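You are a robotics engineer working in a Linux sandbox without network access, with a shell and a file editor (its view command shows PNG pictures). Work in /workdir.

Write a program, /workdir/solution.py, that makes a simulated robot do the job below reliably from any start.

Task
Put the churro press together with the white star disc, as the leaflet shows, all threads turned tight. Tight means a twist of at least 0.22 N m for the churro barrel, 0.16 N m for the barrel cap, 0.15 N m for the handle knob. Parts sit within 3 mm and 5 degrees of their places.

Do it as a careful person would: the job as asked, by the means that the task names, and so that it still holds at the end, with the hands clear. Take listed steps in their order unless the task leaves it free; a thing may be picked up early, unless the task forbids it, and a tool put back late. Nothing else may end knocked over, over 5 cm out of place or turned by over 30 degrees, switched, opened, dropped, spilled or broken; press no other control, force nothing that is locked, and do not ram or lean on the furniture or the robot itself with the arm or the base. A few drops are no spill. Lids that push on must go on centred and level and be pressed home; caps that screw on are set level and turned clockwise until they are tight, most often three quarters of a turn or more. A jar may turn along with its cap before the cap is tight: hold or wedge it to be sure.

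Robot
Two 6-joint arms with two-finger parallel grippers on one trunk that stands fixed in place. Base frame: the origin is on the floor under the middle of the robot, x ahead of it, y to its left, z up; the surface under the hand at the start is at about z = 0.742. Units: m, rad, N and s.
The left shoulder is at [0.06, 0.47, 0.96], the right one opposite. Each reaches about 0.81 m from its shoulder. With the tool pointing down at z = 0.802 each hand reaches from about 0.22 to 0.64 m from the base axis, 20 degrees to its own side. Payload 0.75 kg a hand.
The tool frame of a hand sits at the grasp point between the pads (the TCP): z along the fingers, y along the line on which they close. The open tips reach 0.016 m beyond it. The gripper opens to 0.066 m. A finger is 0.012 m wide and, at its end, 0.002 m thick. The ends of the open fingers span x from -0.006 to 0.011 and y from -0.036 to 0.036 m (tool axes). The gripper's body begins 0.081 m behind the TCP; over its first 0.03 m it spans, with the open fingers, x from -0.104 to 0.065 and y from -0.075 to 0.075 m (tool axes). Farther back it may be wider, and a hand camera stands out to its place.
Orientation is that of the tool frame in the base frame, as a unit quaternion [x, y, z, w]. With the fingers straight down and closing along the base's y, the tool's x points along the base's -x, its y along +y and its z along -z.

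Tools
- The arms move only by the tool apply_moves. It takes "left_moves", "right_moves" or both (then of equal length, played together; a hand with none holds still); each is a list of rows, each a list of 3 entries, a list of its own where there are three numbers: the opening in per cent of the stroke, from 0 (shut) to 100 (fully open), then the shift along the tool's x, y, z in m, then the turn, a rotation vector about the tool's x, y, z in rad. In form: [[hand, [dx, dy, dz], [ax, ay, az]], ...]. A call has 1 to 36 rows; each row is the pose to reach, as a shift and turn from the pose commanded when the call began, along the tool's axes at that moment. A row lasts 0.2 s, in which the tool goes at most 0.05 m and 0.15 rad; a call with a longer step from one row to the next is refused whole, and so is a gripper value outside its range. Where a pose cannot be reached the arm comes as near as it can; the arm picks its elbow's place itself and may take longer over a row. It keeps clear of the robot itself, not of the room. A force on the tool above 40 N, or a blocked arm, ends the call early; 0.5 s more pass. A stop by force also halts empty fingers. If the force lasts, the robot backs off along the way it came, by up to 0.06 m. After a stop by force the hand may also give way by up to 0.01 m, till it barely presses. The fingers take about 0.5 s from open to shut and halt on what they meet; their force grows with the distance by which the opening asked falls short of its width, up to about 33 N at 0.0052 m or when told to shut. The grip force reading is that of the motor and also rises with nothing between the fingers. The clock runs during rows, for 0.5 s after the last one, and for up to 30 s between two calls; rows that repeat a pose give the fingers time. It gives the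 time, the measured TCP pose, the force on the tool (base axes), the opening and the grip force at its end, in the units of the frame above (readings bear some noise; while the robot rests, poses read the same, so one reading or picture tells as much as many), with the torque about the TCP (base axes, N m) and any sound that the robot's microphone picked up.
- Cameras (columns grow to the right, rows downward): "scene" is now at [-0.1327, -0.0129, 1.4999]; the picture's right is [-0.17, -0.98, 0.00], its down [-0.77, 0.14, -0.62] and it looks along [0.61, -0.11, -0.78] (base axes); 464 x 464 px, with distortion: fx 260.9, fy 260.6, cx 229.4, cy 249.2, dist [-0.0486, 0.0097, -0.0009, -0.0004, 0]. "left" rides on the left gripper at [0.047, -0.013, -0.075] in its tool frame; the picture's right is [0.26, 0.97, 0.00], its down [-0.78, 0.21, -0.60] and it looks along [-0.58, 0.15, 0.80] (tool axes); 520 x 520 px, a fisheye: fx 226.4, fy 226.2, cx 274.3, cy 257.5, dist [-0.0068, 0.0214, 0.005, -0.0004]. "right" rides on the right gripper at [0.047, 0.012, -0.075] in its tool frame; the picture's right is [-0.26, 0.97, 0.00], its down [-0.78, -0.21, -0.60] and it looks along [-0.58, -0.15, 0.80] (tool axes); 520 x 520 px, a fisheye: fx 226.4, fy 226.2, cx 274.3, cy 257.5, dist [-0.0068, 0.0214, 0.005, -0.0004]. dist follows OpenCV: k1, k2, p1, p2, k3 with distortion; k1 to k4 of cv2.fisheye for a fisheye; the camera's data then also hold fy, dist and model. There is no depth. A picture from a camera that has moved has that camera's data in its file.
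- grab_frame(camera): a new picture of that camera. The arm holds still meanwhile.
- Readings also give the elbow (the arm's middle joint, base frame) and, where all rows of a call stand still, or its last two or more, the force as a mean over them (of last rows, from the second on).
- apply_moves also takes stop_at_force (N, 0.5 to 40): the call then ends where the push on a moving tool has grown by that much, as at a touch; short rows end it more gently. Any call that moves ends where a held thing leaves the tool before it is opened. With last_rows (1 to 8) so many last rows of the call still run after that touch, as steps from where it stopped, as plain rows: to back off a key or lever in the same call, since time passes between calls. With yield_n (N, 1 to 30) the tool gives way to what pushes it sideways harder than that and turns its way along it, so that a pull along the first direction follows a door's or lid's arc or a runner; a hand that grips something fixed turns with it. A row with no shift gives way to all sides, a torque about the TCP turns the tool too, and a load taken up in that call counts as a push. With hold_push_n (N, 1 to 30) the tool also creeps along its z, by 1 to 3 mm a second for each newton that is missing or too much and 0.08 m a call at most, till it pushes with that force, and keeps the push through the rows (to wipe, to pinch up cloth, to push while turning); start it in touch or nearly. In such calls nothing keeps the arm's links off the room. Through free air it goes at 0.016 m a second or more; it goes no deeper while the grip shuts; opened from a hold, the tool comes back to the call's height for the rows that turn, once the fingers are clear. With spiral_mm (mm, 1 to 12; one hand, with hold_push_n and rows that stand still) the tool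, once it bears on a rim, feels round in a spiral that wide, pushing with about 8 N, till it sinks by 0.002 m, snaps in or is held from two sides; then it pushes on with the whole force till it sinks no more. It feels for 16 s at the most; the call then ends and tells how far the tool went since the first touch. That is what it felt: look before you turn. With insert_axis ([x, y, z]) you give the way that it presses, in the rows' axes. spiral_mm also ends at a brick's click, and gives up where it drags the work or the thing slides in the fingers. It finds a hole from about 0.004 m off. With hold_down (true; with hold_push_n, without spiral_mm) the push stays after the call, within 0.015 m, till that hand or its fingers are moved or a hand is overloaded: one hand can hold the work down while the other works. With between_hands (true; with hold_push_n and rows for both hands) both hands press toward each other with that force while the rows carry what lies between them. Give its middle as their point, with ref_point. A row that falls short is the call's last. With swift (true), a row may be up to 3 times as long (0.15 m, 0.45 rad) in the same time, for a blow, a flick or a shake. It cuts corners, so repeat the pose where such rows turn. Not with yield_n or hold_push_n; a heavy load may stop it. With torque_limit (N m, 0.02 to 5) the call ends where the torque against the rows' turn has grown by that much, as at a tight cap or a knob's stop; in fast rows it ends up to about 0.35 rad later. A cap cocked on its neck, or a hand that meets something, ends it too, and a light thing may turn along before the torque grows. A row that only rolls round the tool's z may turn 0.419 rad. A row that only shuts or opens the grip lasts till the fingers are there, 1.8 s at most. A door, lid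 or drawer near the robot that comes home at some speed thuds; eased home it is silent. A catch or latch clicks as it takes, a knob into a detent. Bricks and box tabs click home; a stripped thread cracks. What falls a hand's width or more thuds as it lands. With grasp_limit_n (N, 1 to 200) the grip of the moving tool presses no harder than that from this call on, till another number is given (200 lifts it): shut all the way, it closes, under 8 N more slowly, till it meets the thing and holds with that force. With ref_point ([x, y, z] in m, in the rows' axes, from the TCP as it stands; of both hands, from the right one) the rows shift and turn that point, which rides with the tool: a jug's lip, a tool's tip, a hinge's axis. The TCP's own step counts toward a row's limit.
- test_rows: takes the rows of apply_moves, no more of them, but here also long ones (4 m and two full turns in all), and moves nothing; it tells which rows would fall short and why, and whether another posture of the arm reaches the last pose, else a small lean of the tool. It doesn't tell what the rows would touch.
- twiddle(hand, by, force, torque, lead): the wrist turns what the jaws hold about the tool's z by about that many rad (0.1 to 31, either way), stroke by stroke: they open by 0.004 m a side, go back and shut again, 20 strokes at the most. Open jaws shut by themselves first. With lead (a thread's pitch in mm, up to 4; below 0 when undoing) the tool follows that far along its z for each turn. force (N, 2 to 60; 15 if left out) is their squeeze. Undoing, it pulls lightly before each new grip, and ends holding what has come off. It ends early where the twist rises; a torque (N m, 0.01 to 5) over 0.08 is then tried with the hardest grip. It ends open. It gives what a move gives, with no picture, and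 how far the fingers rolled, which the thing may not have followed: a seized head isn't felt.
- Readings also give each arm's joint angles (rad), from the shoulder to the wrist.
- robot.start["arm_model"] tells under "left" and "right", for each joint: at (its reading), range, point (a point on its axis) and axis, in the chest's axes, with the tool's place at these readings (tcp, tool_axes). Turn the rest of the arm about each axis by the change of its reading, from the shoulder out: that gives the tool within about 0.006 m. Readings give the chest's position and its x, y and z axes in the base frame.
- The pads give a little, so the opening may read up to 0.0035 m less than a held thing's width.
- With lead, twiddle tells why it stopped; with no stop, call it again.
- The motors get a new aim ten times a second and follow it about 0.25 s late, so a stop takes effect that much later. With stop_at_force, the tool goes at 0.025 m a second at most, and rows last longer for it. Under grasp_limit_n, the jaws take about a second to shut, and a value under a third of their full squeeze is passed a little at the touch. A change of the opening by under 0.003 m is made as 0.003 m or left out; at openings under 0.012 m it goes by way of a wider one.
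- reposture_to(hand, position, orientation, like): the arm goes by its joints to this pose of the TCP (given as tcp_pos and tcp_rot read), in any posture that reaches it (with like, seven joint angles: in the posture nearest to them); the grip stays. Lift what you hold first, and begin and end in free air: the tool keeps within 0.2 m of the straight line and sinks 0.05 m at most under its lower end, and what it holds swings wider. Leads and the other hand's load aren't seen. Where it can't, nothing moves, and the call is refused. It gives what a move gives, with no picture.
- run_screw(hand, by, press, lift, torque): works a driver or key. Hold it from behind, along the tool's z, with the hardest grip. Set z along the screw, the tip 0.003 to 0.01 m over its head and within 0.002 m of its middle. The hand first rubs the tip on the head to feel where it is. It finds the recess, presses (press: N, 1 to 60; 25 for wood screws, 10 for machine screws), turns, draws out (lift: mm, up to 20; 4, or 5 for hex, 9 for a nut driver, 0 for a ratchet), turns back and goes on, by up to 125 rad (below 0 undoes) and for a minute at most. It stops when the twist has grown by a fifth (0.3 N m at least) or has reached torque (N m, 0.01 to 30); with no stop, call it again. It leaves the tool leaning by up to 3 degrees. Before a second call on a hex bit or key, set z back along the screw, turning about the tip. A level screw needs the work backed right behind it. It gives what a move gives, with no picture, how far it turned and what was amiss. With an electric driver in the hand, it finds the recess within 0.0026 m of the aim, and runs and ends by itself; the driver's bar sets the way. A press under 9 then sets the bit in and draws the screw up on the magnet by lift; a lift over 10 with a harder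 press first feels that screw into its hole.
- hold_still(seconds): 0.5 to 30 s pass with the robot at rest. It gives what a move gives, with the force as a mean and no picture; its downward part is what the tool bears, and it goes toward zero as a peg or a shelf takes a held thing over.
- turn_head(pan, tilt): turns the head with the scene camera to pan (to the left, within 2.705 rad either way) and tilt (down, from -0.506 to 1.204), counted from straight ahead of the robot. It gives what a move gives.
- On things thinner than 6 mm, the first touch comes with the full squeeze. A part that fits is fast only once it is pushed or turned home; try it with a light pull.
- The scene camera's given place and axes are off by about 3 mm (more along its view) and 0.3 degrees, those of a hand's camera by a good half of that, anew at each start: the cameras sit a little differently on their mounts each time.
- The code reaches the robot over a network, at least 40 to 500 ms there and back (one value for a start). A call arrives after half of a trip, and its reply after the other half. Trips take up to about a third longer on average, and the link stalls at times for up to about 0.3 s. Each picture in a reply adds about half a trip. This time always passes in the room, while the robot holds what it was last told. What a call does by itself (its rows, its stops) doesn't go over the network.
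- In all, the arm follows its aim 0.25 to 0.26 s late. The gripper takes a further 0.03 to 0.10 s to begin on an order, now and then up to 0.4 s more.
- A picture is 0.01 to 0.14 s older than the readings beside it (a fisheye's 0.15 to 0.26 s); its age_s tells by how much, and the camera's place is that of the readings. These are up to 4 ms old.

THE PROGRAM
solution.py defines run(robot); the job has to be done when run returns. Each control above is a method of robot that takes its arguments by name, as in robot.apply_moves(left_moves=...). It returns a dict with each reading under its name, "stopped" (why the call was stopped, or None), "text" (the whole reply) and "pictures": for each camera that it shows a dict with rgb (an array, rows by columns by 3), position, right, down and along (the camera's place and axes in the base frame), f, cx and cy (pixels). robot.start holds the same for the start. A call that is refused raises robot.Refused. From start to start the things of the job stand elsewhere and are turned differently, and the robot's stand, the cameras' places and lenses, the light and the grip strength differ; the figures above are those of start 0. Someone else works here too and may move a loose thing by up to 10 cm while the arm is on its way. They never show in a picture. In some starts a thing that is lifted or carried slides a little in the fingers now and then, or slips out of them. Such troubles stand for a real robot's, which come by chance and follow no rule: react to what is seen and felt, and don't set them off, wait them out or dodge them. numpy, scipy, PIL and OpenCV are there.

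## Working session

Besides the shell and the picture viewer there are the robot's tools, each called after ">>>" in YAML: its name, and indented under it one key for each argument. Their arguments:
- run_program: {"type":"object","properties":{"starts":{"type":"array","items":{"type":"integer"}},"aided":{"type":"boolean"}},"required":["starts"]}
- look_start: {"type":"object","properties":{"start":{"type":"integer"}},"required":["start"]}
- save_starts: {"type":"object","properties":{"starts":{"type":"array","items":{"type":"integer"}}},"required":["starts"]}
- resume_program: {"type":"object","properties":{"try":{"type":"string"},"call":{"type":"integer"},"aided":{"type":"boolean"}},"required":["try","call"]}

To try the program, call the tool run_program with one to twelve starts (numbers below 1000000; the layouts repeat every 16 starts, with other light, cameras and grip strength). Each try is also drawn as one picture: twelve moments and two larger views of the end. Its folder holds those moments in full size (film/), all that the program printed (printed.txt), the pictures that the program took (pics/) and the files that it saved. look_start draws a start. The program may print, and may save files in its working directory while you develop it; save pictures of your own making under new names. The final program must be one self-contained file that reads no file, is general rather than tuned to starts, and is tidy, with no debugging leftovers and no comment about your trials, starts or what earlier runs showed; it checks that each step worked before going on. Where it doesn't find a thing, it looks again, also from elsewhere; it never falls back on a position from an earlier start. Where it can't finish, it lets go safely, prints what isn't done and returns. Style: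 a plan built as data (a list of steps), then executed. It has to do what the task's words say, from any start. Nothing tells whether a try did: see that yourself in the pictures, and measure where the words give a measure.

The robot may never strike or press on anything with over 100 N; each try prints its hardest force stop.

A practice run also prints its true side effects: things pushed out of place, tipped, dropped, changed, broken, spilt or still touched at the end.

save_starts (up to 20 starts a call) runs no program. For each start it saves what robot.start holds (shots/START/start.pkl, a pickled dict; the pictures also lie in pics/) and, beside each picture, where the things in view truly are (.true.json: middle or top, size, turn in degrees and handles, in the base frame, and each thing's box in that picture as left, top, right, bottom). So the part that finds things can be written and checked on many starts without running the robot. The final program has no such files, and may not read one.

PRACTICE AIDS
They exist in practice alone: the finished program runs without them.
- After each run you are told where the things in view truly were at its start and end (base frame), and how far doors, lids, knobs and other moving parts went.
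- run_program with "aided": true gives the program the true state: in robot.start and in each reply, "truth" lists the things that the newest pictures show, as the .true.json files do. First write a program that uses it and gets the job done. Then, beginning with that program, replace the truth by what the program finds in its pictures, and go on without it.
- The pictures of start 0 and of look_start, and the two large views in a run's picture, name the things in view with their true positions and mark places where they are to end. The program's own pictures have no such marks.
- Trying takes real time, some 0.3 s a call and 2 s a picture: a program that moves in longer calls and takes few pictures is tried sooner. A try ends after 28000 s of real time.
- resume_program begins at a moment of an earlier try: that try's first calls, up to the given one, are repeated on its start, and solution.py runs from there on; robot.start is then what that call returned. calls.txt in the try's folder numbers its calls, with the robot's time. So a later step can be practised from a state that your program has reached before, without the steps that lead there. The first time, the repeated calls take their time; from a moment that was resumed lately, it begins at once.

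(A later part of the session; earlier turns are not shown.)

```bash
cd /workdir && cat src/g_assembly.py
```

```text
# ---------------------------------------------------------------- assembling

@dataclass(frozen=True)
class Seat:
    """Where a part goes. Heights are those of its underside, on the axis of the part named."""
    base: str
    gates: tuple            # (part, height) of each opening that it has to meet, from the top down
    rest: float             # where it stops when it is only pushed
    tilts: tuple = None     # the range of holds in which either hand may bring it; None for the right, from above


@dataclass(frozen=True)
class Thread:
    turns: float
    pitch: float
    tight: float
    counter: str            # the part that the left hand holds against the turn
    grip: float             # how high on the part the right fingertips come


SEATS = {
    "star disc": Seat("foot", (("foot", 35.7 * MM),), 18 * MM, (-46 * DEG, 46 * DEG)),
    "ring": Seat("foot", (("foot", 35.7 * MM),), 23.6 * MM, (-46 * DEG, 46 * DEG)),
    "barrel": Seat("foot", (("foot", 35.7 * MM),), 33 * MM),
    "plunger": Seat("barrel", (("barrel", 120 * MM),), 0.5 * MM, (-46 * DEG, 91 * DEG)),
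    "cap": Seat("barrel", (("plunger", 172.7 * MM), ("barrel", 120 * MM)), 118.8 * MM),
    "handle": Seat("plunger", (("plunger", 172.7 * MM),), 149.7 * MM),
    "knob": Seat("plunger", (("plunger", 172.7 * MM),), 170.2 * MM),
}
THREADS = {
    "barrel": Thread(2, 3 * MM, 0.22, "foot", 104 * MM),
    "cap": Thread(2, 3 * MM, 0.16, "barrel", 1 * MM),
    "knob": Thread(6, 1 * MM, 0.15, "handle", 5 * MM),
}
COUNTER_HOLDS = {
    "foot": [Hold("left", tilt * DEG, 28 * MM) for tilt in (-60, -63)],
    "barrel": [Hold("left", -90 * DEG, height * MM) for height in (55, 70)],
    "handle": [Hold("left", tilt * DEG, 6 * MM, along=36 * MM) for tilt in (80, 90)],
}
WORKPLACE = np.array([0.33, -0.07])
# How far from the press each loose part has to lie, and how long a lane towards the left shoulder it has to leave.
ELBOW_ROOM = {"star disc": (0.075, 0), "ring": (0.075, 0), "plunger": (0.125, 0.25), "barrel": (0.11, 0),
              "cap": (0.11, 0), "handle": (0.13, 0), "knob": (0.11, 0)}
SPARE_TORQUE = 0.16  # what the friction of wrist and thread may take from the twist that is read
FIRST_TURN = 1.5     # how far a thread is turned by the grip that brought it
GAP = 5 * MM         # how far above an opening a part is lined up


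def workable(spots, margin=0.0):
    """Whether the right hand can point straight down on a press at these spots."""
    return (reach("right", spots) < 0.53 + margin) & (spots[..., 0] > NEAREST - margin)


def crowds(name, spots, sites, margin=0.0):
    """Whether a loose part at a spot is in the way of a press at a site."""
    room, length = ELBOW_ROOM[name]
    lane = unit(sided("left", SHOULDER)[:2, 3] - sites)
    along = np.clip(((spots - sites) * lane).sum(-1), 0, length)
    return norm(spots - sites - along[..., None] * lane) < room + margin


class Job(Workshop):
    """The steps of the leaflet. The right hand turns; the left hand holds against it."""

    def __init__(self, robot):
        super().__init__(robot)
        self.place, self.fitted, self.steadied = WORKPLACE, set(), None
        self.done = set()
        self.wound = {}  # how far each thread has been turned

    def press(self):
        return ["foot"] + self.world.borne("foot")

    def on_press(self, name):
        return name in self.press()

    def above(self, base, height, like=np.eye(4)):
        """The level pose at some height on a part's axis."""
        return shift(*carry(self.world.pose(base), (0, 0, height))) @ turn("z", heading(like))

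    def watch(self, side, name):
        """Looks at a part and the press with a hand's camera, and with that of the hand that holds the press."""
        self.world.let_slide("foot", MM)
        names = list({name, *self.press()})
        views = [self.look(camera, names, [name, "foot"]) for camera in ["left"] * (self.steadied == "handle") + [side]]
        support = {part: max(view.get(part, 0) for view in views) for part in set().union(*views)}
        if support.pop(name, 0) < SEEN:
            raise Setback(f"the {name} is not where it should be")
        if max(support.values(), default=1) < SEEN:
            raise Setback("the press is not where it should be")

    def glance(self):
        """Looks over the table with the head, to see whether a part has been moved."""
        support = self.look("scene")
        for name in self.loose():
            if support.get(name, 1) < 0.1 and not KINDS[name].wall:
                raise Setback(f"the {name} seems to have been moved")

    # ---- making room

    def loose(self):
        return [name for name in ELBOW_ROOM if self.world.bearer[name] == "table"]

    def shift_to(self, name, places):
        """Stands a part in the first of some places to which it can be brought."""
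        self.unblock(name)
        for pose in places:
            wanted = options(self.world, name, pose)
            if route(self.world, name, wanted):
                self.fetch(name, wanted)
                return self.set_down(name, pose)
        raise Setback(f"there is no place for the {name}")

    def handy(self, name, pose):
        """Whether the hand that fits a part could take it at that pose with the whole press standing at its place."""
        if SEATS[name].tilts or name == "barrel":
            return True
        world, barrel = copy.copy(self.world), KINDS["barrel"].shape.hull
        world.clutter = np.vstack([world.clutter, barrel * (1.3, 1.3, 1.75) + (*self.place, world.height())])
        return bool(options(world, name, pose, [hold for hold in holds(name, pose) if hold.side == "right"],
                            without=["foot", *itertools.takewhile(name.__ne__, SEATS)]))

    def set_aside(self, name, away_from=None):
        """Moves a part to where it is in the way neither of the press nor of the other part named."""
        def cost(spots):
            barred = crowds(name, spots, self.place, 15 * MM)
            if away_from:
                barred |= norm(spots - self.world.middle(away_from)[:2]) < 0.22
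            return np.where(barred, np.inf, abs(remoteness(spots) - 0.15 * (name == "plunger")))

        self.shift_to(name, (pose for poses in berths(self.world, name, 0, cost) for pose in poses
                             if self.handy(name, pose)))

    def unblock(self, name):
        """Sees to it that a hand can take a part, moving away others that keep both hands from it."""
        world = self.world
        for _ in range(6):
            pose = world.pose(name)
            if options(world, name, pose):
                if not on_edge(name, pose):
                    return
                self.topple(name)
                continue
            blockers = self.loose()
            for other in sorted(blockers, key=lambda other: -norm(world.middle(other) - world.middle(name))):
                if options(world, name, pose, without=set(blockers) - {other}):
                    blockers.remove(other)
            movable = [other for other in blockers if options(world, other, world.pose(other))]
            if not (movable and options(world, name, pose, without=blockers)):
                break
            self.set_aside(movable[0], name)
        self.fitted.discard("foot")  # the press may have to make way
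        raise Setback(f"no hand can take the {name} as it lies")

    def pinned(self, name):
        """Whether the press keeps both hands from a loose part."""
        world, pose = self.world, self.world.pose(name)
        return (not options(world, name, pose, without=self.loose())
                and options(world, name, pose, without=self.loose() + self.press()))

    def site(self, name):
        """Stands the foot where both hands can work on it, and moves the parts that would be in their way."""
        world = self.world
        self.empty_hands()
        pinned = list(filter(self.pinned, self.loose()))

        def cost(spots):
            crowding = sum(crowds(part, world.middle(part)[:2], spots) for part in self.loose())
            crowding += sum(10 * crowds(part, world.middle(part)[:2], spots, 10 * MM) for part in pinned)
            return np.where(workable(spots), norm(spots - WORKPLACE) + 0.08 * crowding, np.inf)

        spots = free_spots(world, [*set(self.loose()).difference(pinned), *self.press()], 36 * MM, cost)
        here = world.pose(name)[:2, 3]
        best = next(filter(self.carriage, spots), here) if "barrel" in self.fitted else next(spots, None)
        if best is None:
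            raise Setback("there is no room to work")
        stays = lean(world.pose(name)) < 0.1 and (cost(here) < cost(best) + 0.06 or norm(here - best) < 15 * MM)
        self.place = here if stays else best
        for part in (part for part in self.loose() if part not in pinned):
            if crowds(part, world.middle(part)[:2], self.place) or not self.handy(part, world.pose(part)):
                self.set_aside(part)
        if not stays and "barrel" in self.fitted:
            self.move_press(best)
        elif not stays:
            self.shift_to(name, [shift(*best, world.height())])
        self.fitted.add(name)

    def carriage(self, spot, without=ELBOW_ROOM):
        """The hand and the stance in which the press is best taken by its barrel to be carried to a spot, or None."""
        world, pose, without = self.world, self.world.pose("barrel"), [*self.press(), *without]
        among = [hold for hold in holds("barrel") if abs(hold.tilt) > 70 * DEG]
        here, there = (options(world, "barrel", each, among, 25 * MM, without)
                       for each in (pose, shift(*spot - pose[:2, 3]) @ pose))
        hold = min(here.keys() & there, key=lambda hold: here[hold].cost + there[hold].cost, default=None)
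        return hold and (hold.side, here[hold])

    def move_press(self, spot):
        side, way = self.carriage(spot, ()) or (None, None)
        if not way:
            raise Setback("there is no room to carry the press")
        self.approach("barrel", side, way)
        self.arms[side].grip(0)
        if not self.clasps(self.arms[side], "barrel"):
            raise Setback("the fingers missed the barrel")
        self.world.put("foot", side, self.world.pose("foot"))
        self.lift("foot")
        self.set_down("foot", shift(*spot, self.world.height()))

    # ---- putting parts on

    def well_held(self, name):
        """Whether a part is in a hand; if it is to be turned, along the axis of the right wrist."""
        side = self.world.root(name)
        if SEATS[name].tilts:
            return side in SIDES
        return side == "right" and lean(DOWN @ self.world.relative(name, side)) < 12 * DEG

    def bring(self, name):
        """Fetches a part and holds it over its place."""
        world, seat = self.world, SEATS[name]
        top = self.above(*seat.gates[0], world.pose(seat.base))
        low = top if seat.base == "foot" else self.above(seat.base, seat.rest, top)
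        lift = (top - low)[2, 3] + 12 * MM + 2 * KINDS[name].bite
        among = ([hold for hold in holds(name) if seat.tilts[0] < hold.tilt < seat.tilts[1]] if seat.tilts
                 else [Hold("right", 0, KINDS[name].grips[0])])
        if not self.well_held(name):
            self.release()
            self.empty_hands()
            self.glance()
            self.unblock(name)
            self.fetch(name, options(world, name, low, among, lift, self.press()))
        return self.hover(name, low, lift, self.press())

    def line_up(self, name, like, base, height):
        """Centres a held part at some height on the axis of another."""
        world, arm = self.world, self.holder(name)
        arm.glide(self.tool_for(name, self.above(base, height + 2 * MM, like)), 3 * MM)
        for slack in (1, 1, 1, 1, 1.5, 2, 3):
            self.watch(arm.side, name)
            if not self.well_held(name):
                raise Setback(f"the {name} has swung in the fingers")
            goal = self.above(base, height, like)
            off = gap(goal, world.pose(name)) / slack
            if norm(off[:2]) < 0.7 * MM and abs(off[2]) < 2 * MM and norm(off[3:5]) < 2 * DEG:
                return
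            arm.settle(self.tool_for(name, goal), world.relative(name, arm.side)[:3, 3], 0.5 * MM, 1.5 * MM)
        raise Setback(f"the {name} does not come into line with the {base}")

    def drop_in(self, name):
        """Lays a flat part into the foot."""
        if self.on_press(name):
            return self.inspect(name)
        world, seat = self.world, SEATS[name]
        like, arm = self.bring(name), self.holder(name)
        world.let_slide("foot", 2 * MM)
        self.watch(arm.side, name)
        self.line_up(name, like, "foot", seat.gates[0][1] + 4 * MM)
        self.let_go(name, 3 * MM)
        self.leave(name)
        arm.glide(shift(z=25 * MM) @ arm.tool)
        self.check_seated(arm.side, name)

    def level(self, name):
        """How high a part should sit on its base by now."""
        pitch = THREADS[name].pitch if name in THREADS else 0
        return SEATS[name].rest - pitch * self.wound.get(name, 0) / (2 * np.pi)

    def leave(self, name, within=1.5 * MM):
        """Takes a part to sit in its place."""
        base = SEATS[name].base
        self.world.put(name, base, self.above(base, self.level(name), self.world.pose(name)))
        self.world.loosen(name, within * np.array([0.6, 0.6, 1]), within * np.array([17, 17, 35 * bool(KINDS[name].symmetry)]))

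    def check_seated(self, side, name):
        self.watch(side, name)
        pose = self.world.relative(name, SEATS[name].base)
        doubt = np.sqrt(self.world.doubt.diagonal()[self.world.at[name]])
        off = abs(np.r_[pose[:3, 3] - self.level(name) * UP, lean(pose)]) - 2 * doubt[:4]
        if (off > (2.5 * MM, 2.5 * MM, 3 * MM, 5 * DEG)).any():
            self.fitted.discard(name)
            raise Setback(f"the {name} does not sit in its place")
        self.fitted.add(name)

    def inspect(self, name):
        """Looks from several sides at a part that has been left on the press, until it is seen to sit in its place."""
        arm = self.arms["right"]
        self.park("left")
        for roll in np.linspace(-1.2, 1.2, 4):
            arm.gape = STROKE
            arm.travel(self.astride(SEATS[name].base, self.level(name) + KINDS[name].shape.height + 30 * MM, roll))
            if name in FLAT:
                self.confirm("right", "foot")
                self.rake(roll)
            self.leave(name)
            with contextlib.suppress(Setback):
                return self.check_seated("right", name)
        raise Setback(f"the {name} does not sit in its place")

    def rake(self, roll):
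        """Pushes whatever has caught on the rim of the foot inwards from two sides, and then down."""
        arm = self.arms["right"]
        for gape, height in MM * np.array([(66, 1.8), (46, 18), (38, -8), (38, 20)]):
            tool = self.world.tool("right", self.astride("foot", KINDS["foot"].shape.height + height, roll))
            arm.grip(gape, 8)
            arm.glide(tool, 4 * MM, free=height > 0)
            if gape > KINDS["foot"].width:
                arm.settle(tool, within=MM, height=MM)

    def push(self, name, like, base, height):
        """Lowers a held part to some height on the axis of another, coaxing it wherever it catches."""
        before = 110 * MM
        while self.sink(name, self.above(base, height, like)) > 3 * MM:
            self.world.unsettle(name, 2 * MM)
            self.watch(self.world.root(name), name)
            short = self.world.relative(name, base)[2, 3] - height
            if short < 5 * MM:
                return
            if short > before - 2 * MM:
                raise Setback(f"the {name} stopped {short / MM:.0f} mm short")
            before = short
            self.coax(name)

    def coax(self, name):
        """Presses on a held part that has caught: turning it to and fro if it is held from above, else harder."""
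        arm = self.holder(name)
        angles = () if SEATS[name].tilts else (0.15, -0.15, 0.8, -0.8, 0) if KINDS[name].symmetry else (-0.3, 0)
        arm.play([arm.pressing(arm.q, 12 if angles else 24)] * 3)
        start, level = arm.aim[5], arm.tool[2, 3]
        for angle in angles:
            if arm.tool[2, 3] > level - 3 * MM or not angle:
                arm.play([np.r_[arm.aim[:5], roll] for roll in np.linspace(arm.aim[5], start + angle, 12)])

    def put_on(self, name):
        """Pushes a part onto its seat, and starts its thread if it has one."""
        if name in self.fitted:
            return
        if self.on_press(name):
            return self.inspect(name)
        world, seat, thread = self.world, SEATS[name], THREADS.get(name)
        like, arm = self.bring(name), self.holder(name)
        if thread:
            if thread.counter != "foot":
                self.steady(thread.counter)
            seated = arm.nearest(self.tool_for(name, self.above(seat.base, seat.rest, like)), arm.q)
            first, last = self.free_roll(arm.q, seated)
            first = max(first, min(arm.q[5], last - FIRST_TURN))
            like = turn("z", arm.q[5] - first) @ like
            arm.roll_to(first)
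        world.let_slide("foot", 2 * MM)
        self.watch(arm.side, name)
        for gate, following in zip(seat.gates, seat.gates[1:] + (None,)):
            self.line_up(name, like, gate[0], gate[1] + GAP)
            if following:
                self.push(name, like, following[0], following[1] + 24 * MM)
                world.unsettle(gate[0], 3 * MM)
        self.push(name, like, seat.base, seat.rest)
        if thread:
            self.wound[name] = 0.0
            self.stroke(name, min(first + FIRST_TURN, last))
        arm.ease()
        if name == "plunger":  # its short piston would let it lean
            self.look(arm.side, self.press())
            arm.settle(self.tool_for(name, self.above(seat.base, seat.rest, like)), PADS, MM)
        self.let_go(name)
        self.leave(name)
        self.check_seated(arm.side, name)
        if not thread:
            self.withdraw(arm)

    def withdraw(self, arm):
        arm.glide(arm.tool @ shift(z=-75 * MM), 12 * MM)

    # ---- holding against the turn

    def steady(self, name):
        """Takes a part of the press with the left hand."""
        world, arm = self.world, self.arms["left"]
        if self.steadied == name:
            return
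        ways = options(world, name, world.pose(name), COUNTER_HOLDS[name], without=self.press())
        if not ways:
            raise Setback(f"there is no room to hold the {name}")
        way = min(ways.values(), key=lambda stance: stance.cost)
        offset = shift(*-world.pose(name)[:3, 3]) @ way.tool
        arm.gape = min(KINDS[name].width + 22 * MM, STROKE)
        arm.travel(arm.nearest(way.tool @ shift(z=-60 * MM), way.q))
        for back in (30 * MM, 0):
            self.look("left", self.press())
            arm.glide(shift(*world.pose(name)[:3, 3]) @ offset @ shift(z=-back))
        arm.settle(shift(*world.pose(name)[:3, 3]) @ offset, within=1.2 * MM)
        arm.grip(0)
        self.steadied = name
        if not self.clasps(arm, name):
            raise Setback(f"the left fingers missed the {name}")

    def release(self):
        if self.steadied:
            arm = self.arms["left"]
            arm.ease()
            arm.grip(KINDS[self.steadied].width + 22 * MM)
            self.steadied = None
            self.withdraw(arm)
            self.world.let_slide("foot", 2 * MM)

    # ---- turning

    def free_roll(self, *postures):
        """The widest range in which the right wrist can roll at these postures."""
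        arm, clearance = self.arms["right"], Clearance(self.world, "right", self.press())
        clearance.load = clearance.load[:0]
        angles = np.arange(-2.8, 2.81, 0.05)
        rooms = np.array([min(clearance.room(np.r_[q[:5], angle], min(arm.opening + 8 * MM, STROKE)) for q in postures) for angle in angles])
        runs, _ = ndimage.label(rooms > min(12 * MM, rooms.max() - 11 * MM))
        free = angles[runs == 1 + np.bincount(runs)[1:].argmax()]
        log("roll", free[0], free[-1], rooms.min(), rooms.max())
        return free[0], free[-1]

    def astride(self, name, height, roll):
        """The right arm's posture with its fingertips around a part of the press."""
        q = self.arms["right"].nearest(self.above(name, height + FINGERTIP[0, 2]) @ DOWN, PARKED)
        return np.r_[q[:5], roll]

    def unwound(self, name):
        """How far a thread is still to be turned."""
        return 2 * np.pi * THREADS[name].turns - self.wound[name]

    def stroke(self, name, last):
        """Turns the part in the right hand until the wrist is at that angle, feeling its twist towards the end.

        Gives 1 if it is tight (or run down, if the left hand does not hold against it), a third if the fingers
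        have slipped on it well beyond the twist that is asked for, and else 0."""
        arm, thread = self.arms["right"], THREADS[name]
        arm.play([arm.pressing(arm.q, 5 if self.steadied else 15)] * 2)
        twists, width = [0], arm.opening
        while arm.aim[5] < last - 0.02 and arm.opening > width - 1.5 * MM:
            drawing = arm.twist() > 0.14 or (self.steadied and -0.4 < self.unwound(name) < 0)
            before, step = arm.q[5], 0.035 if drawing else np.clip(self.unwound(name) - 0.7, 0.14, 1.5)
            arm.roll_to(min(arm.aim[5] + step, last))
            self.wound[name] += arm.q[5] - before
            twists.append(arm.twist())
            log("twist", arm.twist(), round(self.unwound(name), 2), arm.opening, tr(name), tr(thread.counter))
            if min(twists[-2:]) > thread.tight + SPARE_TORQUE * bool(self.steadied):
                return 1
            if self.unwound(name) < -0.1 and not self.steadied:
                return 1
        return (self.unwound(name) < 0 and max(twists) > thread.tight + SPARE_TORQUE / 2) / 3

    def screw(self, name):
        """Turns a part of the press, stroke by stroke, as far as it goes."""
        world, arm, thread = self.world, self.arms["right"], THREADS[name]
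        gape = KINDS[name].width + 10 * MM
        arm.grip(gape)
        first, last = self.free_roll(self.astride(name, thread.grip, 0))
        if norm((arm.tool - world.tool("right", self.astride(name, thread.grip, 0)))[:3, 3]) > 30 * MM:
            arm.travel(self.astride(name, thread.grip + 75 * MM, (first + last) / 2))
            self.watch("right", name)
        limit, home = min(self.unwound(name), 0) - 2 * np.pi, 0
        while self.unwound(name) > limit:
            arm.glide(world.tool("right", self.astride(name, thread.grip, arm.q[5])))
            arm.roll_to(first)
            arm.settle(world.tool("right", self.astride(name, thread.grip, first)), within=MM, height=2 * MM)
            arm.grip(0)
            if not self.clasps(arm, name):
                raise Setback(f"the fingers missed the {name}")
            home += self.stroke(name, last)
            arm.ease()
            arm.grip(gape)
            world.placed[name][2, 3] -= thread.pitch * (arm.q[5] - first) / (2 * np.pi)
            world.loosen(name, (0, 0, 0.3 * MM * (arm.q[5] - first)), (0, 0, 0))
            world.let_slide("foot", 2 * MM)
            self.watch("right", name)
            log("depth", world.relative(name, SEATS[name].base)[:3, 3] * 1e3, round(self.level(name) * 1e3, 1), tr(name), tr(SEATS[name].base))
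            if home > 0.99:
                return self.withdraw(arm)
            if self.steadied and not self.clasps(self.arms["left"], self.steadied):
                raise Setback(f"the left fingers have lost the {self.steadied}")
        self.tug(name)
        raise Setback(f"the {name} does not draw tight")

    def tug(self, name):
        """Pulls lightly on a part. If its thread has not caught, it comes off and stays in the right hand."""
        world, arm = self.world, self.arms["right"]
        arm.grip(0)
        held, before = world.relative(name, "right"), (arm.tool - world.pose("left"))[2, 3]
        arm.play([arm.pressing(arm.q, -12)] * 4)
        if (arm.tool - world.pose("left"))[2, 3] > before + 7 * MM and self.clasps(arm, name):
            world.put(name, "right", arm.tool @ held)
            world.unsettle(name, 2 * MM)
            del self.wound[name]

    def tighten(self, name):
        self.steady(THREADS[name].counter)
        self.screw(name)
        self.release()
        self.wound[name] = 2 * np.pi * THREADS[name].turns
        self.check_seated("right", name)

    def square_up(self, name):
        """Turns the plunger's square so that the handle will point at the left hand."""
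        world, arm = self.world, self.arms["right"]
        grasp = COUNTER_HOLDS["handle"][0].grasp(KINDS["handle"])
        ways = stances(Clearance(world, "left", self.press(), alone=True), "handle", self.above(name, SQUARE[0]), grasp,
                       every=10 * DEG)
        if not ways:
            raise Setback("there is no room to hold the handle")
        wanted = heading(ways[0].tool @ inverse(grasp))
        arm.travel(self.astride(name, SQUARE[0] + 45 * MM, 0))
        arm.grip(24 * MM)
        world.unsettle(name, 2 * MM)
        self.watch("right", "cap")
        arm.glide(world.tool("right", self.astride(name, SQUARE[0] + 4 * MM, 0)) @ shift(-2 * MM))
        for _ in range(4):
            arm.grip(0)
            flat = arm.opening < 2 * SQUARE_HALF
            if flat:
                arm.roll_to(arm.q[5] + wrap(heading(arm.tool) - wanted, np.pi / 2))
                arm.ease()
            log("square", arm.opening, heading(arm.tool) / DEG, tr(name))
            arm.grip(22 * MM)
            if flat:
                found = wanted + wrap(heading(arm.tool) - wanted, np.pi / 2)
                world.placed[name] = world.placed[name] @ turn("z", found - heading(world.pose(name)))
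                return self.withdraw(arm)
            arm.roll_to(arm.q[5] + 0.7)
        raise Setback("the fingers do not find the flats of the plunger's square")

    # ---- after a setback

    def disengage(self):
        """Brings both hands into free air, with what they still hold."""
        world = self.world
        self.steadied = None
        for side in SIDES[::-1]:
            arm = self.arms[side]
            arm.ease()
            for name in world.borne(side)[:1]:
                arm.play([arm.aim] * 4)
                if name in self.wound:
                    self.leave(name)
                elif not self.clasps(arm, name):
                    world.lose(name)
                    world.fallen.add(name)
            if world.borne(side):
                name = world.borne(side)[0]
                top = max(carry(world.pose(part), KINDS[part].shape.points)[:, 2].max() for part in self.press())
                threaded = name != "foot" and norm((world.pose(name) - world.pose("foot"))[:2, 3]) < 30 * MM
                arm.glide(shift(z=25 * MM + threaded * max(top - world.pose(name)[2, 3], 0)) @ arm.tool)
            else:
                if not arm.gape:
                    arm.grip(arm.opening + 16 * MM)
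                if Clearance(world, side).room(arm.q, arm.opening) < 25 * MM:
                    self.withdraw(arm)

    def recover(self, afresh):
        """Finds out anew where everything is. To begin afresh, the hands also put down what they hold."""
        self.disengage()
        self.survey()
        self.wound = {name: angle for name, angle in self.wound.items() if self.on_press(name)}
        self.fitted = {*filter(self.on_press, self.fitted), *self.wound}
        if norm(self.world.pose("foot")[:2, 3] - self.place) > 15 * MM:
            self.fitted.discard("foot")
        if afresh:
            self.empty_hands()

    def stand_back(self):
        for deed in (self.disengage, self.empty_hands, lambda: self.park("right"), lambda: self.park("left")):
            try:
                deed()
            except (Setback, self.robot.Refused) as trouble:
                print(f"standing back: {trouble}")
```

```bash
cd /workdir && cat src/f_handling.py src/h_plan.py src/e_grasps.py
```

```text
# ---------------------------------------------------------------- handling

PARKED = postures("right", shift(0.25, -0.52, 1.08) @ DOWN)[0]
# From where the hands look over the table, round by round: x, y (for the right hand), roll and pitch of the tool.
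VANTAGES = [[(0.33, -0.16, 0, 0.2), (0.42, -0.12, 1.5, 0), (0.46, -0.16, -1.5, 0.1), (0.38, -0.05, 2.9, 0.3)],
            [(0.3, -0.28, -2.4, 0.2), (0.5, -0.28, 2.4, 0.3), (0.52, -0.05, 2.9, 0.6), (0.3, 0.04, 0.8, 0.4)]]


class Workshop:
    """The robot at its table: looks, takes parts and sets them down."""

    def __init__(self, robot):
        self.robot, self.world = robot, World()
        self.world.read(robot.start)
        self.arms = {side: Arm(robot, self.world, side) for side in SIDES}

    def snap(self, camera):
        picture = self.world.picture(camera, self.robot.grab_frame(camera=camera)["pictures"][camera])
        if camera in SIDES and self.arms[camera].gape and self.world.pose(camera)[2, 2] < -0.8:
            self.world.learn_mount(picture)
        return picture

    def look(self, camera, names=None, sought=()):
        return self.world.learn(self.snap(camera), names, sought)

    def park(self, side):
        if abs(self.arms[side].q - PARKED)[:3].max() > 0.1:
            self.arms[side].travel(PARKED)

    def survey(self):
        """Looks over the whole table until the places of all parts are known."""
        world = self.world
        for side in SIDES:
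            self.park(side)
        self.robot.turn_head(pan=0, tilt=0.9)
        survey = Survey(world, [self.snap("scene")])
        if not world.bearer:
            survey.find(LANDMARKS, slice(1))
        level = max([1.0] + [carry(world.pose(name), KINDS[name].shape.hull)[:, 2].max() + 0.07
                             for name in world.present() if world.root(name) == "table"])
        for vantages in VANTAGES:
            for side in (side for side in SIDES if not world.borne(side)):
                self.arms[side].gape = STROKE
                for x, y, roll, pitch in vantages:
                    tool = shift(x, y, level) @ turn("z", 0.9) @ turn("y", -pitch) @ DOWN @ turn("z", roll)
                    self.arms[side].travel(postures("right", tool)[0])
                    survey.pictures.append(self.snap(side))
                self.park(side)
            survey.revise()
            lacking = [name for name in KINDS if KINDS[name].grips and name not in world.present()]
            if not lacking:
                return
        raise Setback(f"not to be found: {', '.join(lacking)}")

    def holder(self, name):
        return self.arms[self.world.root(name)]

    def clasps(self, arm, name):
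        """Whether the fingers are as far apart as that part is wide."""
        return -4.5 * MM < arm.opening - KINDS[name].width < 3 * MM

    def confirm(self, side, name):
        """Checks with a hand's camera that a part is as believed."""
        world, picture = self.world, self.snap(side)
        support = world.learn(picture, sought=[name])
        if max(support.get(part, 0) for part in (name, *world.borne(name))) < SEEN:
            raise Setback(f"the {name} is not where it should be")
        unsure = world.bearer[name] == "table" and name in {"barrel", *world.fallen & {"knob"}}
        if unsure and Survey(world, [picture]).orient(name, 0.28):
            raise Setback(f"the {name} lies the other way round")

    def approach(self, name, side, way):
        """Brings the open fingers of a hand around a part, looking at it on the way."""
        world, arm, kind = self.world, self.arms[side], KINDS[name]
        self.park(OTHER[side])
        arm.gape = min(kind.width + (12 if kind.wall else 22) * MM, STROKE)
        away, grasp = standoff(way.tool), inverse(world.pose(name)) @ way.tool
        arm.travel(arm.nearest(shift(*away) @ way.tool, way.q))
        for share in (0.45, 0):
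            world.unsettle(name, 2 * MM)
            self.confirm(side, name)
            tool = shift(*share * away) @ world.pose(name) @ grasp
            arm.glide(tool)
        arm.settle(tool, within=1.2 * MM, height=max(MM, kind.bite / 3))

    def pick(self, name, hold):
        world, arm, kind = self.world, self.arms[hold.side], KINDS[name]
        self.park(OTHER[hold.side])
        ways = stances(Clearance(world, hold.side, (name, *world.borne(name))), name, world.pose(name), hold.grasp(kind))
        if not ways:
            raise Setback(f"there is no room to take the {name}")
        self.approach(name, hold.side, ways[0])
        arm.grip(0, 10 if kind.wall else 200)
        if not self.clasps(arm, name):
            raise Setback(f"the fingers missed the {name}")
        pose = world.relative(name, hold.side)
        world.put(name, hold.side, arm.tool @ shift(y=-carry(pose, (0, 0, hold.height))[1] - hold.aside) @ pose)
        world.loosen(name, (MM, 0.4 * MM, MM), np.array([1.5, 3, 1.5]) * kind.wobble * DEG, hold.pad(kind))
        self.lift(name)

    def lift(self, name):
        """Raises a part that has just been taken: straight up if there is room, else the way the hand came."""
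        arm = self.holder(name)
        clearance = Clearance(self.world, arm.side)
        arm.glide(max((shift(*way) @ arm.tool for way in (35 * MM * UP, standoff(arm.tool))),
                      key=lambda tool: min(clearance.room(arm.nearest(tool, arm.q), arm.opening), 7 * MM)))
        self.confirm(arm.side, name)

    def let_go(self, name, by=8 * MM):
        self.holder(name).grip(KINDS[name].width + 2 * by)

    def hover(self, name, pose, lift, without=(), leans=(0,)):
        """Brings a held part to that height above a pose, at the first possible of some leans from it.

        Gives the pose, so leant and turned about its axis as suits the arm."""
        arm = self.holder(name)
        clearance = Clearance(self.world, arm.side, without, alone=True)
        grasp = inverse(self.world.relative(name, arm.side))
        for angle in leans:
            for way in stances(clearance, name, pose, grasp @ shift(*PADS) @ turn("y", angle) @ shift(*-PADS), lift):
                arm.travel(arm.nearest(shift(z=lift) @ way.tool, way.q))
                return way.tool @ inverse(grasp)
        raise Setback(f"the {name} cannot be brought to its place as it is held")

    def tool_for(self, name, pose):
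        return pose @ inverse(self.world.relative(name, self.world.root(name)))

    def sink(self, name, pose):
        """Lowers a held part towards a pose until it is stopped. Gives how far above the pose it then is."""
        arm = self.holder(name)

        def left():
            return (self.world.pose(name) - pose)[2, 3]

        start = left()
        while left() > -8 * MM:
            before = left()
            step = 15 * MM if 18 * MM < before < start - 40 * MM else 6 * MM
            arm.glide(self.tool_for(name, shift(z=before - step) @ pose), step / 3, free=False)
            if left() > before - step / 3:
                arm.play([arm.pressing(arm.q, 8)] * 3)
                if left() > before - step / 2:
                    break
        return left()

    def set_down(self, name, pose, falls=None):
        """Puts a held part on the table. If it cannot stay in that pose, falls tells how it will move when let go."""
        world, arm = self.world, self.holder(name)

        def grounded(each):
            return shift(z=world.height() - carry(each, KINDS[name].shape.points)[:, 2].min()) @ each

        held = self.hover(name, grounded(pose), 25 * MM, leans=(0, 0.1, -0.1, 0.2, -0.2))
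        self.look(arm.side, sought=[name])
        arm.glide(self.tool_for(name, grounded(held)), 3 * MM, free=False)
        self.sink(name, grounded(held))
        pose = grounded(nudged(held, np.r_[(world.pose(name) - held)[:3, 3], np.cross(held[:3, 2], pose[:3, 2])]))
        arm.ease()
        arm.grip(arm.opening + 17 * MM)
        world.lay(name, *((pose, 2 * MM) if falls is None else (pose @ falls, 5 * MM)))
        arm.glide(shift(*standoff(arm.tool)) @ arm.tool)
        self.confirm(arm.side, name)

    def fetch(self, name, wanted):
        """Gets a part into one of the wanted holds, setting it down on the way if need be."""
        for _ in range(5):
            hold, station = route(self.world, name, wanted) or (None, None)
            if hold is None:
                break
            self.pick(name, hold)
            if station is None:
                return
            self.set_down(name, station)
        raise Setback(f"no hand gets the hold on the {name} that it needs")

    def berth(self, name, tilts):
        """A pose, at the first possible of some leans, in which a held part can be set down."""
        world, side = self.world, self.world.root(name)
        clearance, grasp = Clearance(world, side, alone=True), inverse(world.relative(name, side))
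        for tilt in tilts:
            for pose in itertools.chain(*berths(world, name, tilt, remoteness)):
                if stances(clearance, name, pose, grasp, 25 * MM):
                    return pose, tilt
        raise Setback(f"there is no place for the {name}")

    def empty_hands(self):
        for name in [name for side in SIDES for name in self.world.borne(side)[:1]]:
            self.set_down(name, self.berth(name, (0, *KINDS[name].rests))[0])

    def topple(self, name):
        """Takes a bar that stands on its edge by the top, and sets it down so far tipped that it falls flat.

        If the hold does not allow that, the bar is stood where it is easier to take."""
        world, kind = self.world, KINDS[name]
        ways = options(world, name, world.pose(name))
        hold = min(ways, key=lambda hold: ways[hold].cost + 5 * abs(hold.tilt))
        arm = self.arms[hold.side]
        self.approach(name, hold.side, ways[hold])
        arm.grip(0)
        world.put(name, hold.side, arm.tool @ inverse(replace(hold, cant=np.pi / 2).grasp(kind)))
        world.unsettle(name, 2 * MM)
        self.lift(name)
        pose, tilt = self.berth(name, DEG * np.array([42, 138, 90]))
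        falls = inverse(kind.resting(tilt)) @ shift(y=11 * MM * np.cos(tilt))
        self.set_down(name, pose, falls if np.sin(tilt) < 0.9 else None)
# ---------------------------------------------------------------- the plan

PLAN = [
    ("site", "foot"),
    ("drop_in", "star disc"),
    ("drop_in", "ring"),
    ("put_on", "barrel"),
    ("screw", "barrel"),
    ("tighten", "barrel"),
    ("put_on", "plunger"),
    ("put_on", "cap"),
    ("tighten", "cap"),
    ("square_up", "plunger"),
    ("put_on", "handle"),
    ("put_on", "knob"),
    ("tighten", "knob"),
]
ATTEMPTS = 6


def execute(job, plan):
    """Carries out the steps in turn; after a setback, also those again whose part has left its place."""
    setbacks, bearings = collections.Counter(), bool(job.done)
    while (step := next((step for step in plan if step not in job.done), None)) and setbacks[step] < ATTEMPTS:
        action, name = step
        try:
            if bearings:
                getattr(job, action)(name)
                job.done.add(step)
            else:
                job.recover(setbacks[step] > 1)
                job.done = {(action, name) for action, name in job.done if name in job.fitted}
                bearings = True
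        except (Setback, job.robot.Refused) as trouble:
            print(f"{action} {name}: {trouble}")
            setbacks[step] += 1
            bearings = False


def run(robot):
    job = Job(robot)
    execute(job, PLAN)
    job.stand_back()
    undone = [" ".join(step) for step in PLAN if step not in job.done]
    if undone:
        print("Not done:", ", ".join(undone))
    else:
        print("The churro press is put together and its threads are tight.")
# ---------------------------------------------------------------- choosing grasps

FINGERTIP = MM * np.array([(-2, 0, 16), (8.3, 0, 17.2)])
FINGERS = 2 * len(FINGER_BALLS)
TILTS = [tilt * DEG for tilt in (*range(-165, 181, 15), -50, 130)]  # the last two just let a low part be turned over
REGRASP_COST = 6.0
NEAREST = 0.275  # nothing is set down closer to the robot


@dataclass(frozen=True)
class Hold:
    """A way to hold a part: the jaws close across its axis, against which the tool is tilted."""
    side: str
    tilt: float
    height: float
    aside: float = 0.0
    along: float = 0.0
    cant: float = 0.0

    def pad(self, kind):
        """The point of the tool frame that takes the part. A shallow grip uses the fingertip's lower corner."""
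        corner = max(5.5 * MM - kind.bite, 0) * np.clip(self.tilt / (30 * DEG), -1, 1)
        return np.array([3 * MM - corner if self.tilt else MM, 0, FINGERTIP[0, 2] - kind.bite])

    def grasp(self, kind):
        """The tool's pose in the part's frame, but for the turn about the part's axis."""
        attitude = DOWN @ turn("x", self.cant) @ turn("y", self.tilt)
        return shift(self.along, self.aside, self.height) @ attitude @ shift(*-self.pad(kind))


@dataclass
class Stance:
    """How an arm stands to a part."""
    cost: float
    tool: np.ndarray
    q: np.ndarray


def holds(name, pose=np.eye(4)):
    kind = KINDS[name]
    cants = (0.0, 0.4, -0.4) if kind.overhang else [0.0]
    if on_edge(name, pose):
        return [Hold(side, tilt, kind.grips[0], 9 * MM, cant=np.pi / 2 + cant)
                for side, tilt, cant in itertools.product(SIDES, TILTS, cants)]
    tilts = [tilt for tilt in TILTS if abs(tilt) <= kind.steepest]
    return [Hold(*choice) for choice in itertools.product(
        SIDES, tilts, kind.grips, {kind.wall, -kind.wall}, {0.0, kind.overhang, -kind.overhang}, cants)]


def on_edge(name, pose):
    """Whether a part is a bar that stands on its narrow side."""
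    return KINDS[name].overhang and lean(pose) > 1


def strain(q):
    """How awkward a posture is."""
    spare = np.minimum(q - JOINT_LOW, (JOINT_HIGH - q) * (1, 6, 1, 1, 1, 1)).min()
    if spare < 0.1 or q[2] < STRAIGHTEST + 0.03 or abs(q[3]) > 1.75 or abs(q[4]) < 0.2:
        return np.inf
    return (ramp(spare, 0.4, 0.1) + ramp(q[2], 0.8, STRAIGHTEST) + ramp(abs(q[4]), 0.5, 0.2) + 0.5 * (q[4] < 0)
            + 0.5 * q[3] ** 2 + 0.03 * q[5] ** 2)


def easiest(world, side, tool):
    """The strain and the posture in which a tool pose is best reached."""
    return min([(strain(q), q) for q in world.postures(side, tool)], key=lambda each: each[0], default=(np.inf, None))


def stances(clearance, name, pose, grasp, lift=0.0, every=None):
    """The ways in which an arm can have that grasp on a part at that pose and as much higher, the best first."""
    world, side, kind = clearance.world, clearance.side, KINDS[name]
    opening, ground, found = min(kind.width + 16 * MM, STROKE), world.ground(pose[:3, 3]), []
    tips = np.vstack([FINGERTIP + (0, way * opening / 2, 0) for way in (1, -1)])
    for spin in np.arange(0, 6.28, every or kind.symmetry or 15 * DEG):
        tool = pose @ turn("z", spin) @ grasp
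        too_low = ground - carry(tool, tips)[:, 2].min()
        if tool[2, 2] > 0.05 or too_low > 7 * MM:
            continue
        tool = tool @ shift(z=max(too_low, 0) / tool[2, 2]) if abs(tool[2, 1]) > 0.1 else shift(z=max(too_low, 0)) @ tool
        cost, q = easiest(world, side, tool)
        if lift and cost < np.inf:
            cost = max(cost, easiest(world, side, shift(z=lift) @ tool)[0])
        if cost == np.inf:
            continue
        centres, radii = world.balls(side, q, opening)
        rooms, heights = clearance.rooms(centres, radii)
        own = cdist(centres[FINGERS:], carry(pose, kind.shape.hull)).min(1) - radii[FINGERS:]
        room = min(rooms[:FINGERS].min() + 4 * MM, rooms[FINGERS:].min(), heights[FINGERS:].min(), own.min() + 8 * MM,
                   clearance.rooms(centres + standoff(tool), radii)[0].min())
        if room > 7 * MM and heights.min() > -5 * MM:
            cost += 3 * ramp(room, 25 * MM, 7 * MM) ** 2 + 1.5 * (1 + tool[2, 2]) + (25 if kind.overhang else 10) * tool[2, 1] ** 2
            found.append(Stance(cost, tool, q))
    return sorted(found, key=lambda stance: stance.cost)


def standoff(tool):
    """From where the tool comes to a grasp."""
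    return 45 * MM * unit(0.5 * UP - tool[:3, 2])


def options(world, name, pose, among=None, lift=0.0, without=()):
    """The best stance for each hold that is possible on a part at that pose."""
    clearances = {side: Clearance(world, side, (name, *world.borne(name), *without), alone=True) for side in SIDES}
    found = {hold: stances(clearances[hold.side], name, pose, hold.grasp(KINDS[name]), lift)
             for hold in among or holds(name, pose)}
    return {hold: ways[0] for hold, ways in found.items() if ways}


def free_spots(world, ignored, radius, cost):
    """Bare spots of the table with that much room around them: the cheapest first, and well apart."""
    bare = np.zeros(GRID.shape[:2], bool)
    bare[tuple(np.round((world.bare - GRID[0, 0]) / CELL).astype(int).T)] = True
    things = [carry(world.pose(name), KINDS[name].shape.skin) for name in world.present() if name not in ignored]
    things = np.vstack(things + [world.clutter, (9, 9, 9)])
    spots, rooms = GRID[bare], CELL * ndimage.distance_transform_edt(np.pad(bare, 1))[1:-1, 1:-1][bare]
    rooms = np.minimum(rooms, cKDTree(things[:, :2]).query(spots)[0]) - radius
    from_tall = cKDTree(things[things[:, 2] > world.height() + 0.065, :2]).query(spots)[0]
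    costs = cost(spots) + 0.15 * ramp(rooms, 0.04, 0) + 0.2 * ramp(from_tall, 0.14, 0.05)
    costs[(rooms < 8 * MM) | (spots[:, 0] < NEAREST) | (world.ground(spots) > world.height())] = np.inf
    while costs.min() < np.inf:
        spot = spots[costs.argmin()]
        costs[norm(spots - spot) < 0.05] = np.inf
        yield spot


def reach(side, spots):
    return norm(spots - sided(side, SHOULDER)[:2, 3])


def remoteness(spots):
    """How far spots lie outside the area in which the right hand points straight down and the left can still reach."""
    return 2 * np.maximum(reach("right", spots) - 0.53, 0) + 0.5 * np.maximum(reach("left", spots) - 0.66, 0)


def berths(world, name, tilt, cost):
    """For each of the best free spots, the poses in which a part can lie there at that lean."""
    kind = KINDS[name]
    rest = kind.resting(tilt)
    radius = norm(carry(rest, kind.shape.hull)[:, :2]).max()
    for spot in itertools.islice(free_spots(world, [name, *world.borne(name)], radius, cost), 16 if tilt == 0 else 7):
        yield [shift(*spot, world.height()) @ turn("z", angle) @ rest
               for angle in np.arange(0, 6.28 if np.sin(tilt) > 0.1 else kind.symmetry or 0.1, 45 * DEG)]


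def route(world, name, wanted):
    """How to take a part so as to get one of the wanted holds on it in the end.

    Gives the hold, and the pose in which to set the part down for a new hold if one is needed; or None."""
    kind = KINDS[name]
    here = options(world, name, world.pose(name))
    if not (here and wanted):
        return None
    onward = {hold: (stance.cost, None) for hold, stance in wanted.items()}

    def best(choices):
        costs = {hold: choices[hold].cost + onward[hold][0] for hold in choices if hold in onward}
        return min(costs.items(), key=lambda each: each[1], default=(None, np.inf))

    stations = []
    for tilt in dict.fromkeys((0, *kind.rests[:2])):
        for poses in berths(world, name, tilt, remoteness):
            if best(here)[1] < (REGRASP_COST + 3 if tilt == 0 else 4 * REGRASP_COST):
                break
            stations += [(pose, options(world, name, pose)) for pose in poses]
            for pose, choices in stations * 2:
                further = REGRASP_COST + best(choices)[1]
                for hold, stance in choices.items():
                    if stance.cost + further < onward.get(hold, (np.inf,))[0]:
                        onward[hold] = (stance.cost + further, pose)
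    hold = best(here)[0]
    return hold and (hold, onward[hold][1])
```

```bash
cd /workdir && cat build.py && cat dev/hooks.py && cat lg pr && cat dev/sa.py && cat dev/nm.py
```

```text
"""usage: build.py [experiment file] [run folder, checkpoint]   (no arguments: the final program)"""
import glob,sys,pickle,base64,zlib
s='\n\n'.join(open(f).read() for f in sorted(glob.glob('/workdir/src/*.py')))
if len(sys.argv)>1:
    s+='\n\nSAVED=None\n'
    if len(sys.argv)>2:
        d=glob.glob(f'/workdir/runs/{sys.argv[2]}*')[0]; C=pickle.load(open(d+'/marks.pkl','rb'))
        if len(sys.argv)<4: print([(k,v[0]) for k,v in C.items()]); sys.exit()
        n,b=C[sys.argv[3]]; print('resume',d.split('/')[-1],'call',n); s+=f'SAVED=({n},{base64.b64encode(b)!r})\n'
    s+=open('/workdir/dev/hooks.py').read()+'\n'+open('/workdir/exp/'+sys.argv[1]+'.py').read()
else: s=''.join(l for l in s.splitlines(True) if not l.lstrip().startswith('log('))
open('/workdir/solution.py','w').write(s); compile(s,'solution.py','exec')
# ---- dev hooks
import sys,pickle,zlib,base64,traceback,copy,time
np.set_printoptions(suppress=True,linewidth=220,precision=2)
LOGF=open('log.txt','w'); MARKS={}; SHOTS=[]; CALLS=[]
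class Spy:
    n=0
    def __init__(s,r): s.r=r; s.start=r.start; s.Refused=r.Refused; s.truth={}; s.note(r.start)
    def note(s,rep):
        for t in rep.get('truth') or []:
            if 'size' in t: s.truth[t['name']]=t
    def __getattr__(s,k):
        f=getattr(s.r,k)
        def g(**a):
            try: rep=f(**a)
            except s.Refused as e:
                Spy.n+=1; log('REFUSED',k,e); raise
            Spy.n+=1; s.note(rep)
            CALLS.append((Spy.n,k,a,{x:y for x,y in rep.items() if x not in('pictures',)}))
            extra=[l for l in rep.get('text','').split('\n') if not l.startswith(('t:','left_','right_','chest','head','left joints','right joints','truth'))]
            if extra and k!='grab_frame': log('  >',k,' | '.join(extra)[:400])
            return rep
        return g
def log(*a): print(Spy.n,*a,file=LOGF,flush=True)
def dump(w): return {k:copy.deepcopy(v) for k,v in w.__dict__.items() if k not in('robot','world','arms')}
TN={'board':'disc board','ribbon disc':'ribbon disc','star disc':'star disc','ring':'sealing ring','foot':'churro press foot','barrel':'churro barrel','plunger':'plunger','cap':'barrel cap','handle':'cross handle','knob':'handle knob'}
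_pic=World.picture
def _picture(w,camera,shot):
    SHOTS.append(dict(n=Spy.n,png=cv2.imencode('.png',shot['rgb'])[1],camera=camera,shot={k:v for k,v in shot.items() if k!='rgb'},world=zlib.compress(pickle.dumps(dump(w)),1),truth=copy.deepcopy(SPY.truth)))
    return _pic(w,camera,shot)
World.picture=_picture
def mark(name,shop):
    MARKS[name]=(Spy.n,zlib.compress(pickle.dumps((dump(shop),dump(shop.world),{s:dump(a) for s,a in shop.arms.items()})))); log('MARK',name)
def restore(robot,cls):
    a,b,c=pickle.loads(zlib.decompress(base64.b64decode(SAVED[1]))); Spy.n=SAVED[0]
    shop=cls.__new__(cls); shop.__dict__.update(a); shop.robot=robot; shop.world=World(); shop.world.__dict__.update(b); shop.arms={}
    for s in SIDES:
        x=shop.arms[s]=Arm.__new__(Arm); x.__dict__.update(c[s]); x.robot=robot; x.world=shop.world
    log('restored',abs(shop.world.joints['right']-np.delete(robot.start['right_joint angles'],2)).max() if 'right_joint angles' in robot.start else '')
    return shop
_run=globals().get('run')
def run(robot):
    global SPY
    SPY=Spy(robot); t0=time.process_time()
    try: main(SPY)
    except Exception: e=traceback.format_exc(); log(e); print(e[-150:])
    finally:
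        log('cpu',time.process_time()-t0)
        pickle.dump(MARKS,open('marks.pkl','wb')); pickle.dump(SHOTS,open('shots.pkl','wb')); pickle.dump(CALLS,open('calls.pkl','wb'))
U=np.array([1e3]*3+[1/DEG]*3)
def tpose(n,t):
    return shift(*t['centre'])@turn('z',t['yaw']*DEG+(n=='board')*np.pi/2)@turn('y',t['tilt']*DEG)@shift(*-KINDS[n].shape.middle)
def terr(w,n):
    t=SPY.truth.get(TN[n])
    return '' if t is None else '[%.0f %.0f %.0f]'%tuple((carry(w.pose(n),KINDS[n].shape.middle)-t['centre'])*1e3)
def tr(n):
    t=SPY.truth.get(TN[n]); return t and f"{n} {t['centre']} yaw {t['yaw']} tilt {t['tilt']}"
_learn=World.learn
def learn(w,p,*a,**k):
    r=_learn(w,p,*a,**k)
    if sys._getframe(1).f_code.co_name=='study': return r
    log('  see',p.camera[0],'h%.1f'%(w.height()*1e3),' '.join(f'{n[:4]}:{v:.2f}{terr(w,n)}' for n,v in r.items())); return r
World.learn=learn
def F(a):
    r=a.reply; f=np.r_[r.get(a.side+'_mean force',r[a.side+'_wrist_force']),r[a.side+'_torque']]; J=slope(lambda x:links(a.side,x)[2],a.q,range(6))
    return f"F {f} tau {J.T@f} lag {((a.q-a.aim-a.rest_lag(a.q))*1e3).round(0)}"
def traced(cls,f,after=None):
    g=getattr(cls,f)
    def h(s,*a,**k):
        log(f.upper(),*[x for x in a if isinstance(x,(str,Hold))],*[x[:3,3] for x in a if f=='set_down' and isinstance(x,np.ndarray)]); r=g(s,*a,**k)
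        if after: log('  =',*after(s,*a))
        return r
    setattr(cls,f,h)
traced(Workshop,'pick',lambda s,n,h,*a:(s.arms[h.side].opening,tr(n))); traced(Workshop,'set_down')
traced(Job,'line_up',lambda s,n,like,base,h:(gap(s.above(base,h,like),s.world.pose(n))*U,tr(n),tr(base)))
traced(Job,'check_seated',lambda s,side,n:(gap(shift(z=s.level(n)),s.world.relative(n,SEATS[n].base))[:3]*1e3,tr(n),tr(SEATS[n].base)))
traced(Job,'steady')

traced(Job,'recover'); traced(Workshop,'survey',lambda s:[n[:4]+terr(s.world,n) for n in s.world.present()])
_print=print
def print(*a,**k):
    if 'file' not in k: log('PRINT',*a)
    _print(*a,**k)
def whole(robot,stop=None):
    s=restore(robot,Job) if SAVED else Job(robot)
    for f in {f for f,n in PLAN}:
        def g(s,n,f=f,o=getattr(Job,f)):
            if sys._getframe(1).f_code.co_name=='execute':
                k=PLAN.index((f,n))
                if f'{k}' not in MARKS: mark(f'{k}',s)
                log('STEP',k,f,n,'t',CALLS[-1][3].get('t') if CALLS else 0,'real',round(time.time()-T0))
            o(s,n)
        setattr(Job,f,g)
    execute(s,PLAN[:stop]); s.stand_back(); print('done',len(s.done),'calls',Spy.n); s.snap('scene')
    for n in ['foot',*SEATS]: log('END',tr(n))
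T0=time.time()
#!/bin/bash
d=$(ls -d /workdir/runs/${1}* | tail -1); tr -s ' ' < $d/log.txt | sed -E "s/(${X:-boar|ribb}):[^]]*\] ?//g; s/Hold\(side=.(.)[a-z]*., tilt=(-?[0-9.]{1,4})[0-9]*, height=([0-9.]*).*/\1 \2 \3/; s/ h7[0-9.]*//; s/tau \[[^]]*\]//" | cut -c1-${W:-220}
#!/bin/bash
# pr run [before] [after]: context of each setback
X=${X:-'boar|ribb|star|ring'} W=${W:-160} ./lg $1 | grep -v -E "MARK|RECOVER|SURVEY|twist|  *> " | grep -B${2:-5} -A${3:-1} -E "PRINT [a-z_]* [a-z ]*:" | sed -E 's/^([0-9]+ = )boar.*(hand\[[^]]*\]).*(knob\[[^]]*\]).*/\1 survey \2 \3/'
from lib import *
def steps(d):
    C=pickle.load(open(d+'/calls.pkl','rb')); aim={}; q={}; out=[]
    for n,k,a,r in C:
        if 't' not in r or 'left_joint angles' not in r: continue
        qn={s:np.delete(r[s+'_joint angles'],2) for s in SIDES}
        if k=='reposture_to': aim[a['hand']]=np.delete(a['like'],2)
        if k=='apply_moves':
            s='left' if 'left_moves' in a else 'right'; rows=a[s+'_moves']; T=links(s,aim[s])[2]
            def ik(row):
                f=postures(s,T@nudged(np.eye(4),np.r_[row[1],row[2]])); x=min(f,key=lambda x:norm(wrap(x-qn[s]))); return qn[s]+wrap(x-qn[s])
            if not r['stopped']:
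                if len(rows)>=4 and rows[-2]==rows[-3] and rows[-1]!=rows[-2]:
                    out.append((n,s,q[s],aim[s],ik(rows[-2]),ik(rows[-1]),qn[s],len(rows)))
                aim[s]=ik(rows[-1])
            else: aim[s]=qn[s]
        q=qn
    return out
if __name__=='__main__':
    import glob
    D={d[-11:]:steps(d) for d in sorted(glob.glob('/workdir/runs/04[34]_*')+glob.glob('/workdir/runs/037_*'))}
    pickle.dump(D,open('sa.pkl','wb'))
    for n,s,q0,a0,ap,ar,q1,m in D['/044_start7']:
        if 342<=n<=379: print(n,((ap-q0)*1e3).round(0).astype(int),((q1-q0)*1e3).round(0).astype(int),((q1-ap)/Arm.load(q1)*1e3).round(1))
    print(q1,Arm.load(q1))
"""near misses: nm.py run-glob..."""
import glob,re,sys,numpy as np
A={}
for g in sys.argv[1:]:
  for d in sorted(glob.glob(f'/workdir/runs/{g}*')):
    L=open(d+'/log.txt').read().split('\n'); r=d.split('start')[-1]; cur=None
    for l in L:
        if 'LINE_UP' in l: cur=' '.join(l.split()[2:])
        m=re.findall(r'\[([-0-9.]+), ([-0-9.]+), ([-0-9.]+)\] yaw (\S+) tilt (\d+)',l)
        if cur and re.match(r'\d+ += \[',l) and len(m)==2:
            a,b=np.array(m,float); A.setdefault(cur+' off',[]).append((round(np.hypot(*(a-b)[:2])*1e3,1),r)); A.setdefault(cur+' tilt',[]).append((int(a[4]),r)); A.setdefault(cur+' basetilt',[]).append((int(b[4]),r)); cur=None
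        if ' twist ' in l and len(m)==2:
            a,b=np.array(m,float); A.setdefault('turn '+l.split()[5]+' tilt',[]).append((int(a[4]),r))
for k,v in A.items():
    best={}
    for x,r in v: best[r]=max(best.get(r,0),x)
    top=sorted(best.items(),key=lambda e:-e[1])[:6]
    if top[0][1]>1.5: print(k,' '.join(f'{x}({r})' for r,x in top))
```

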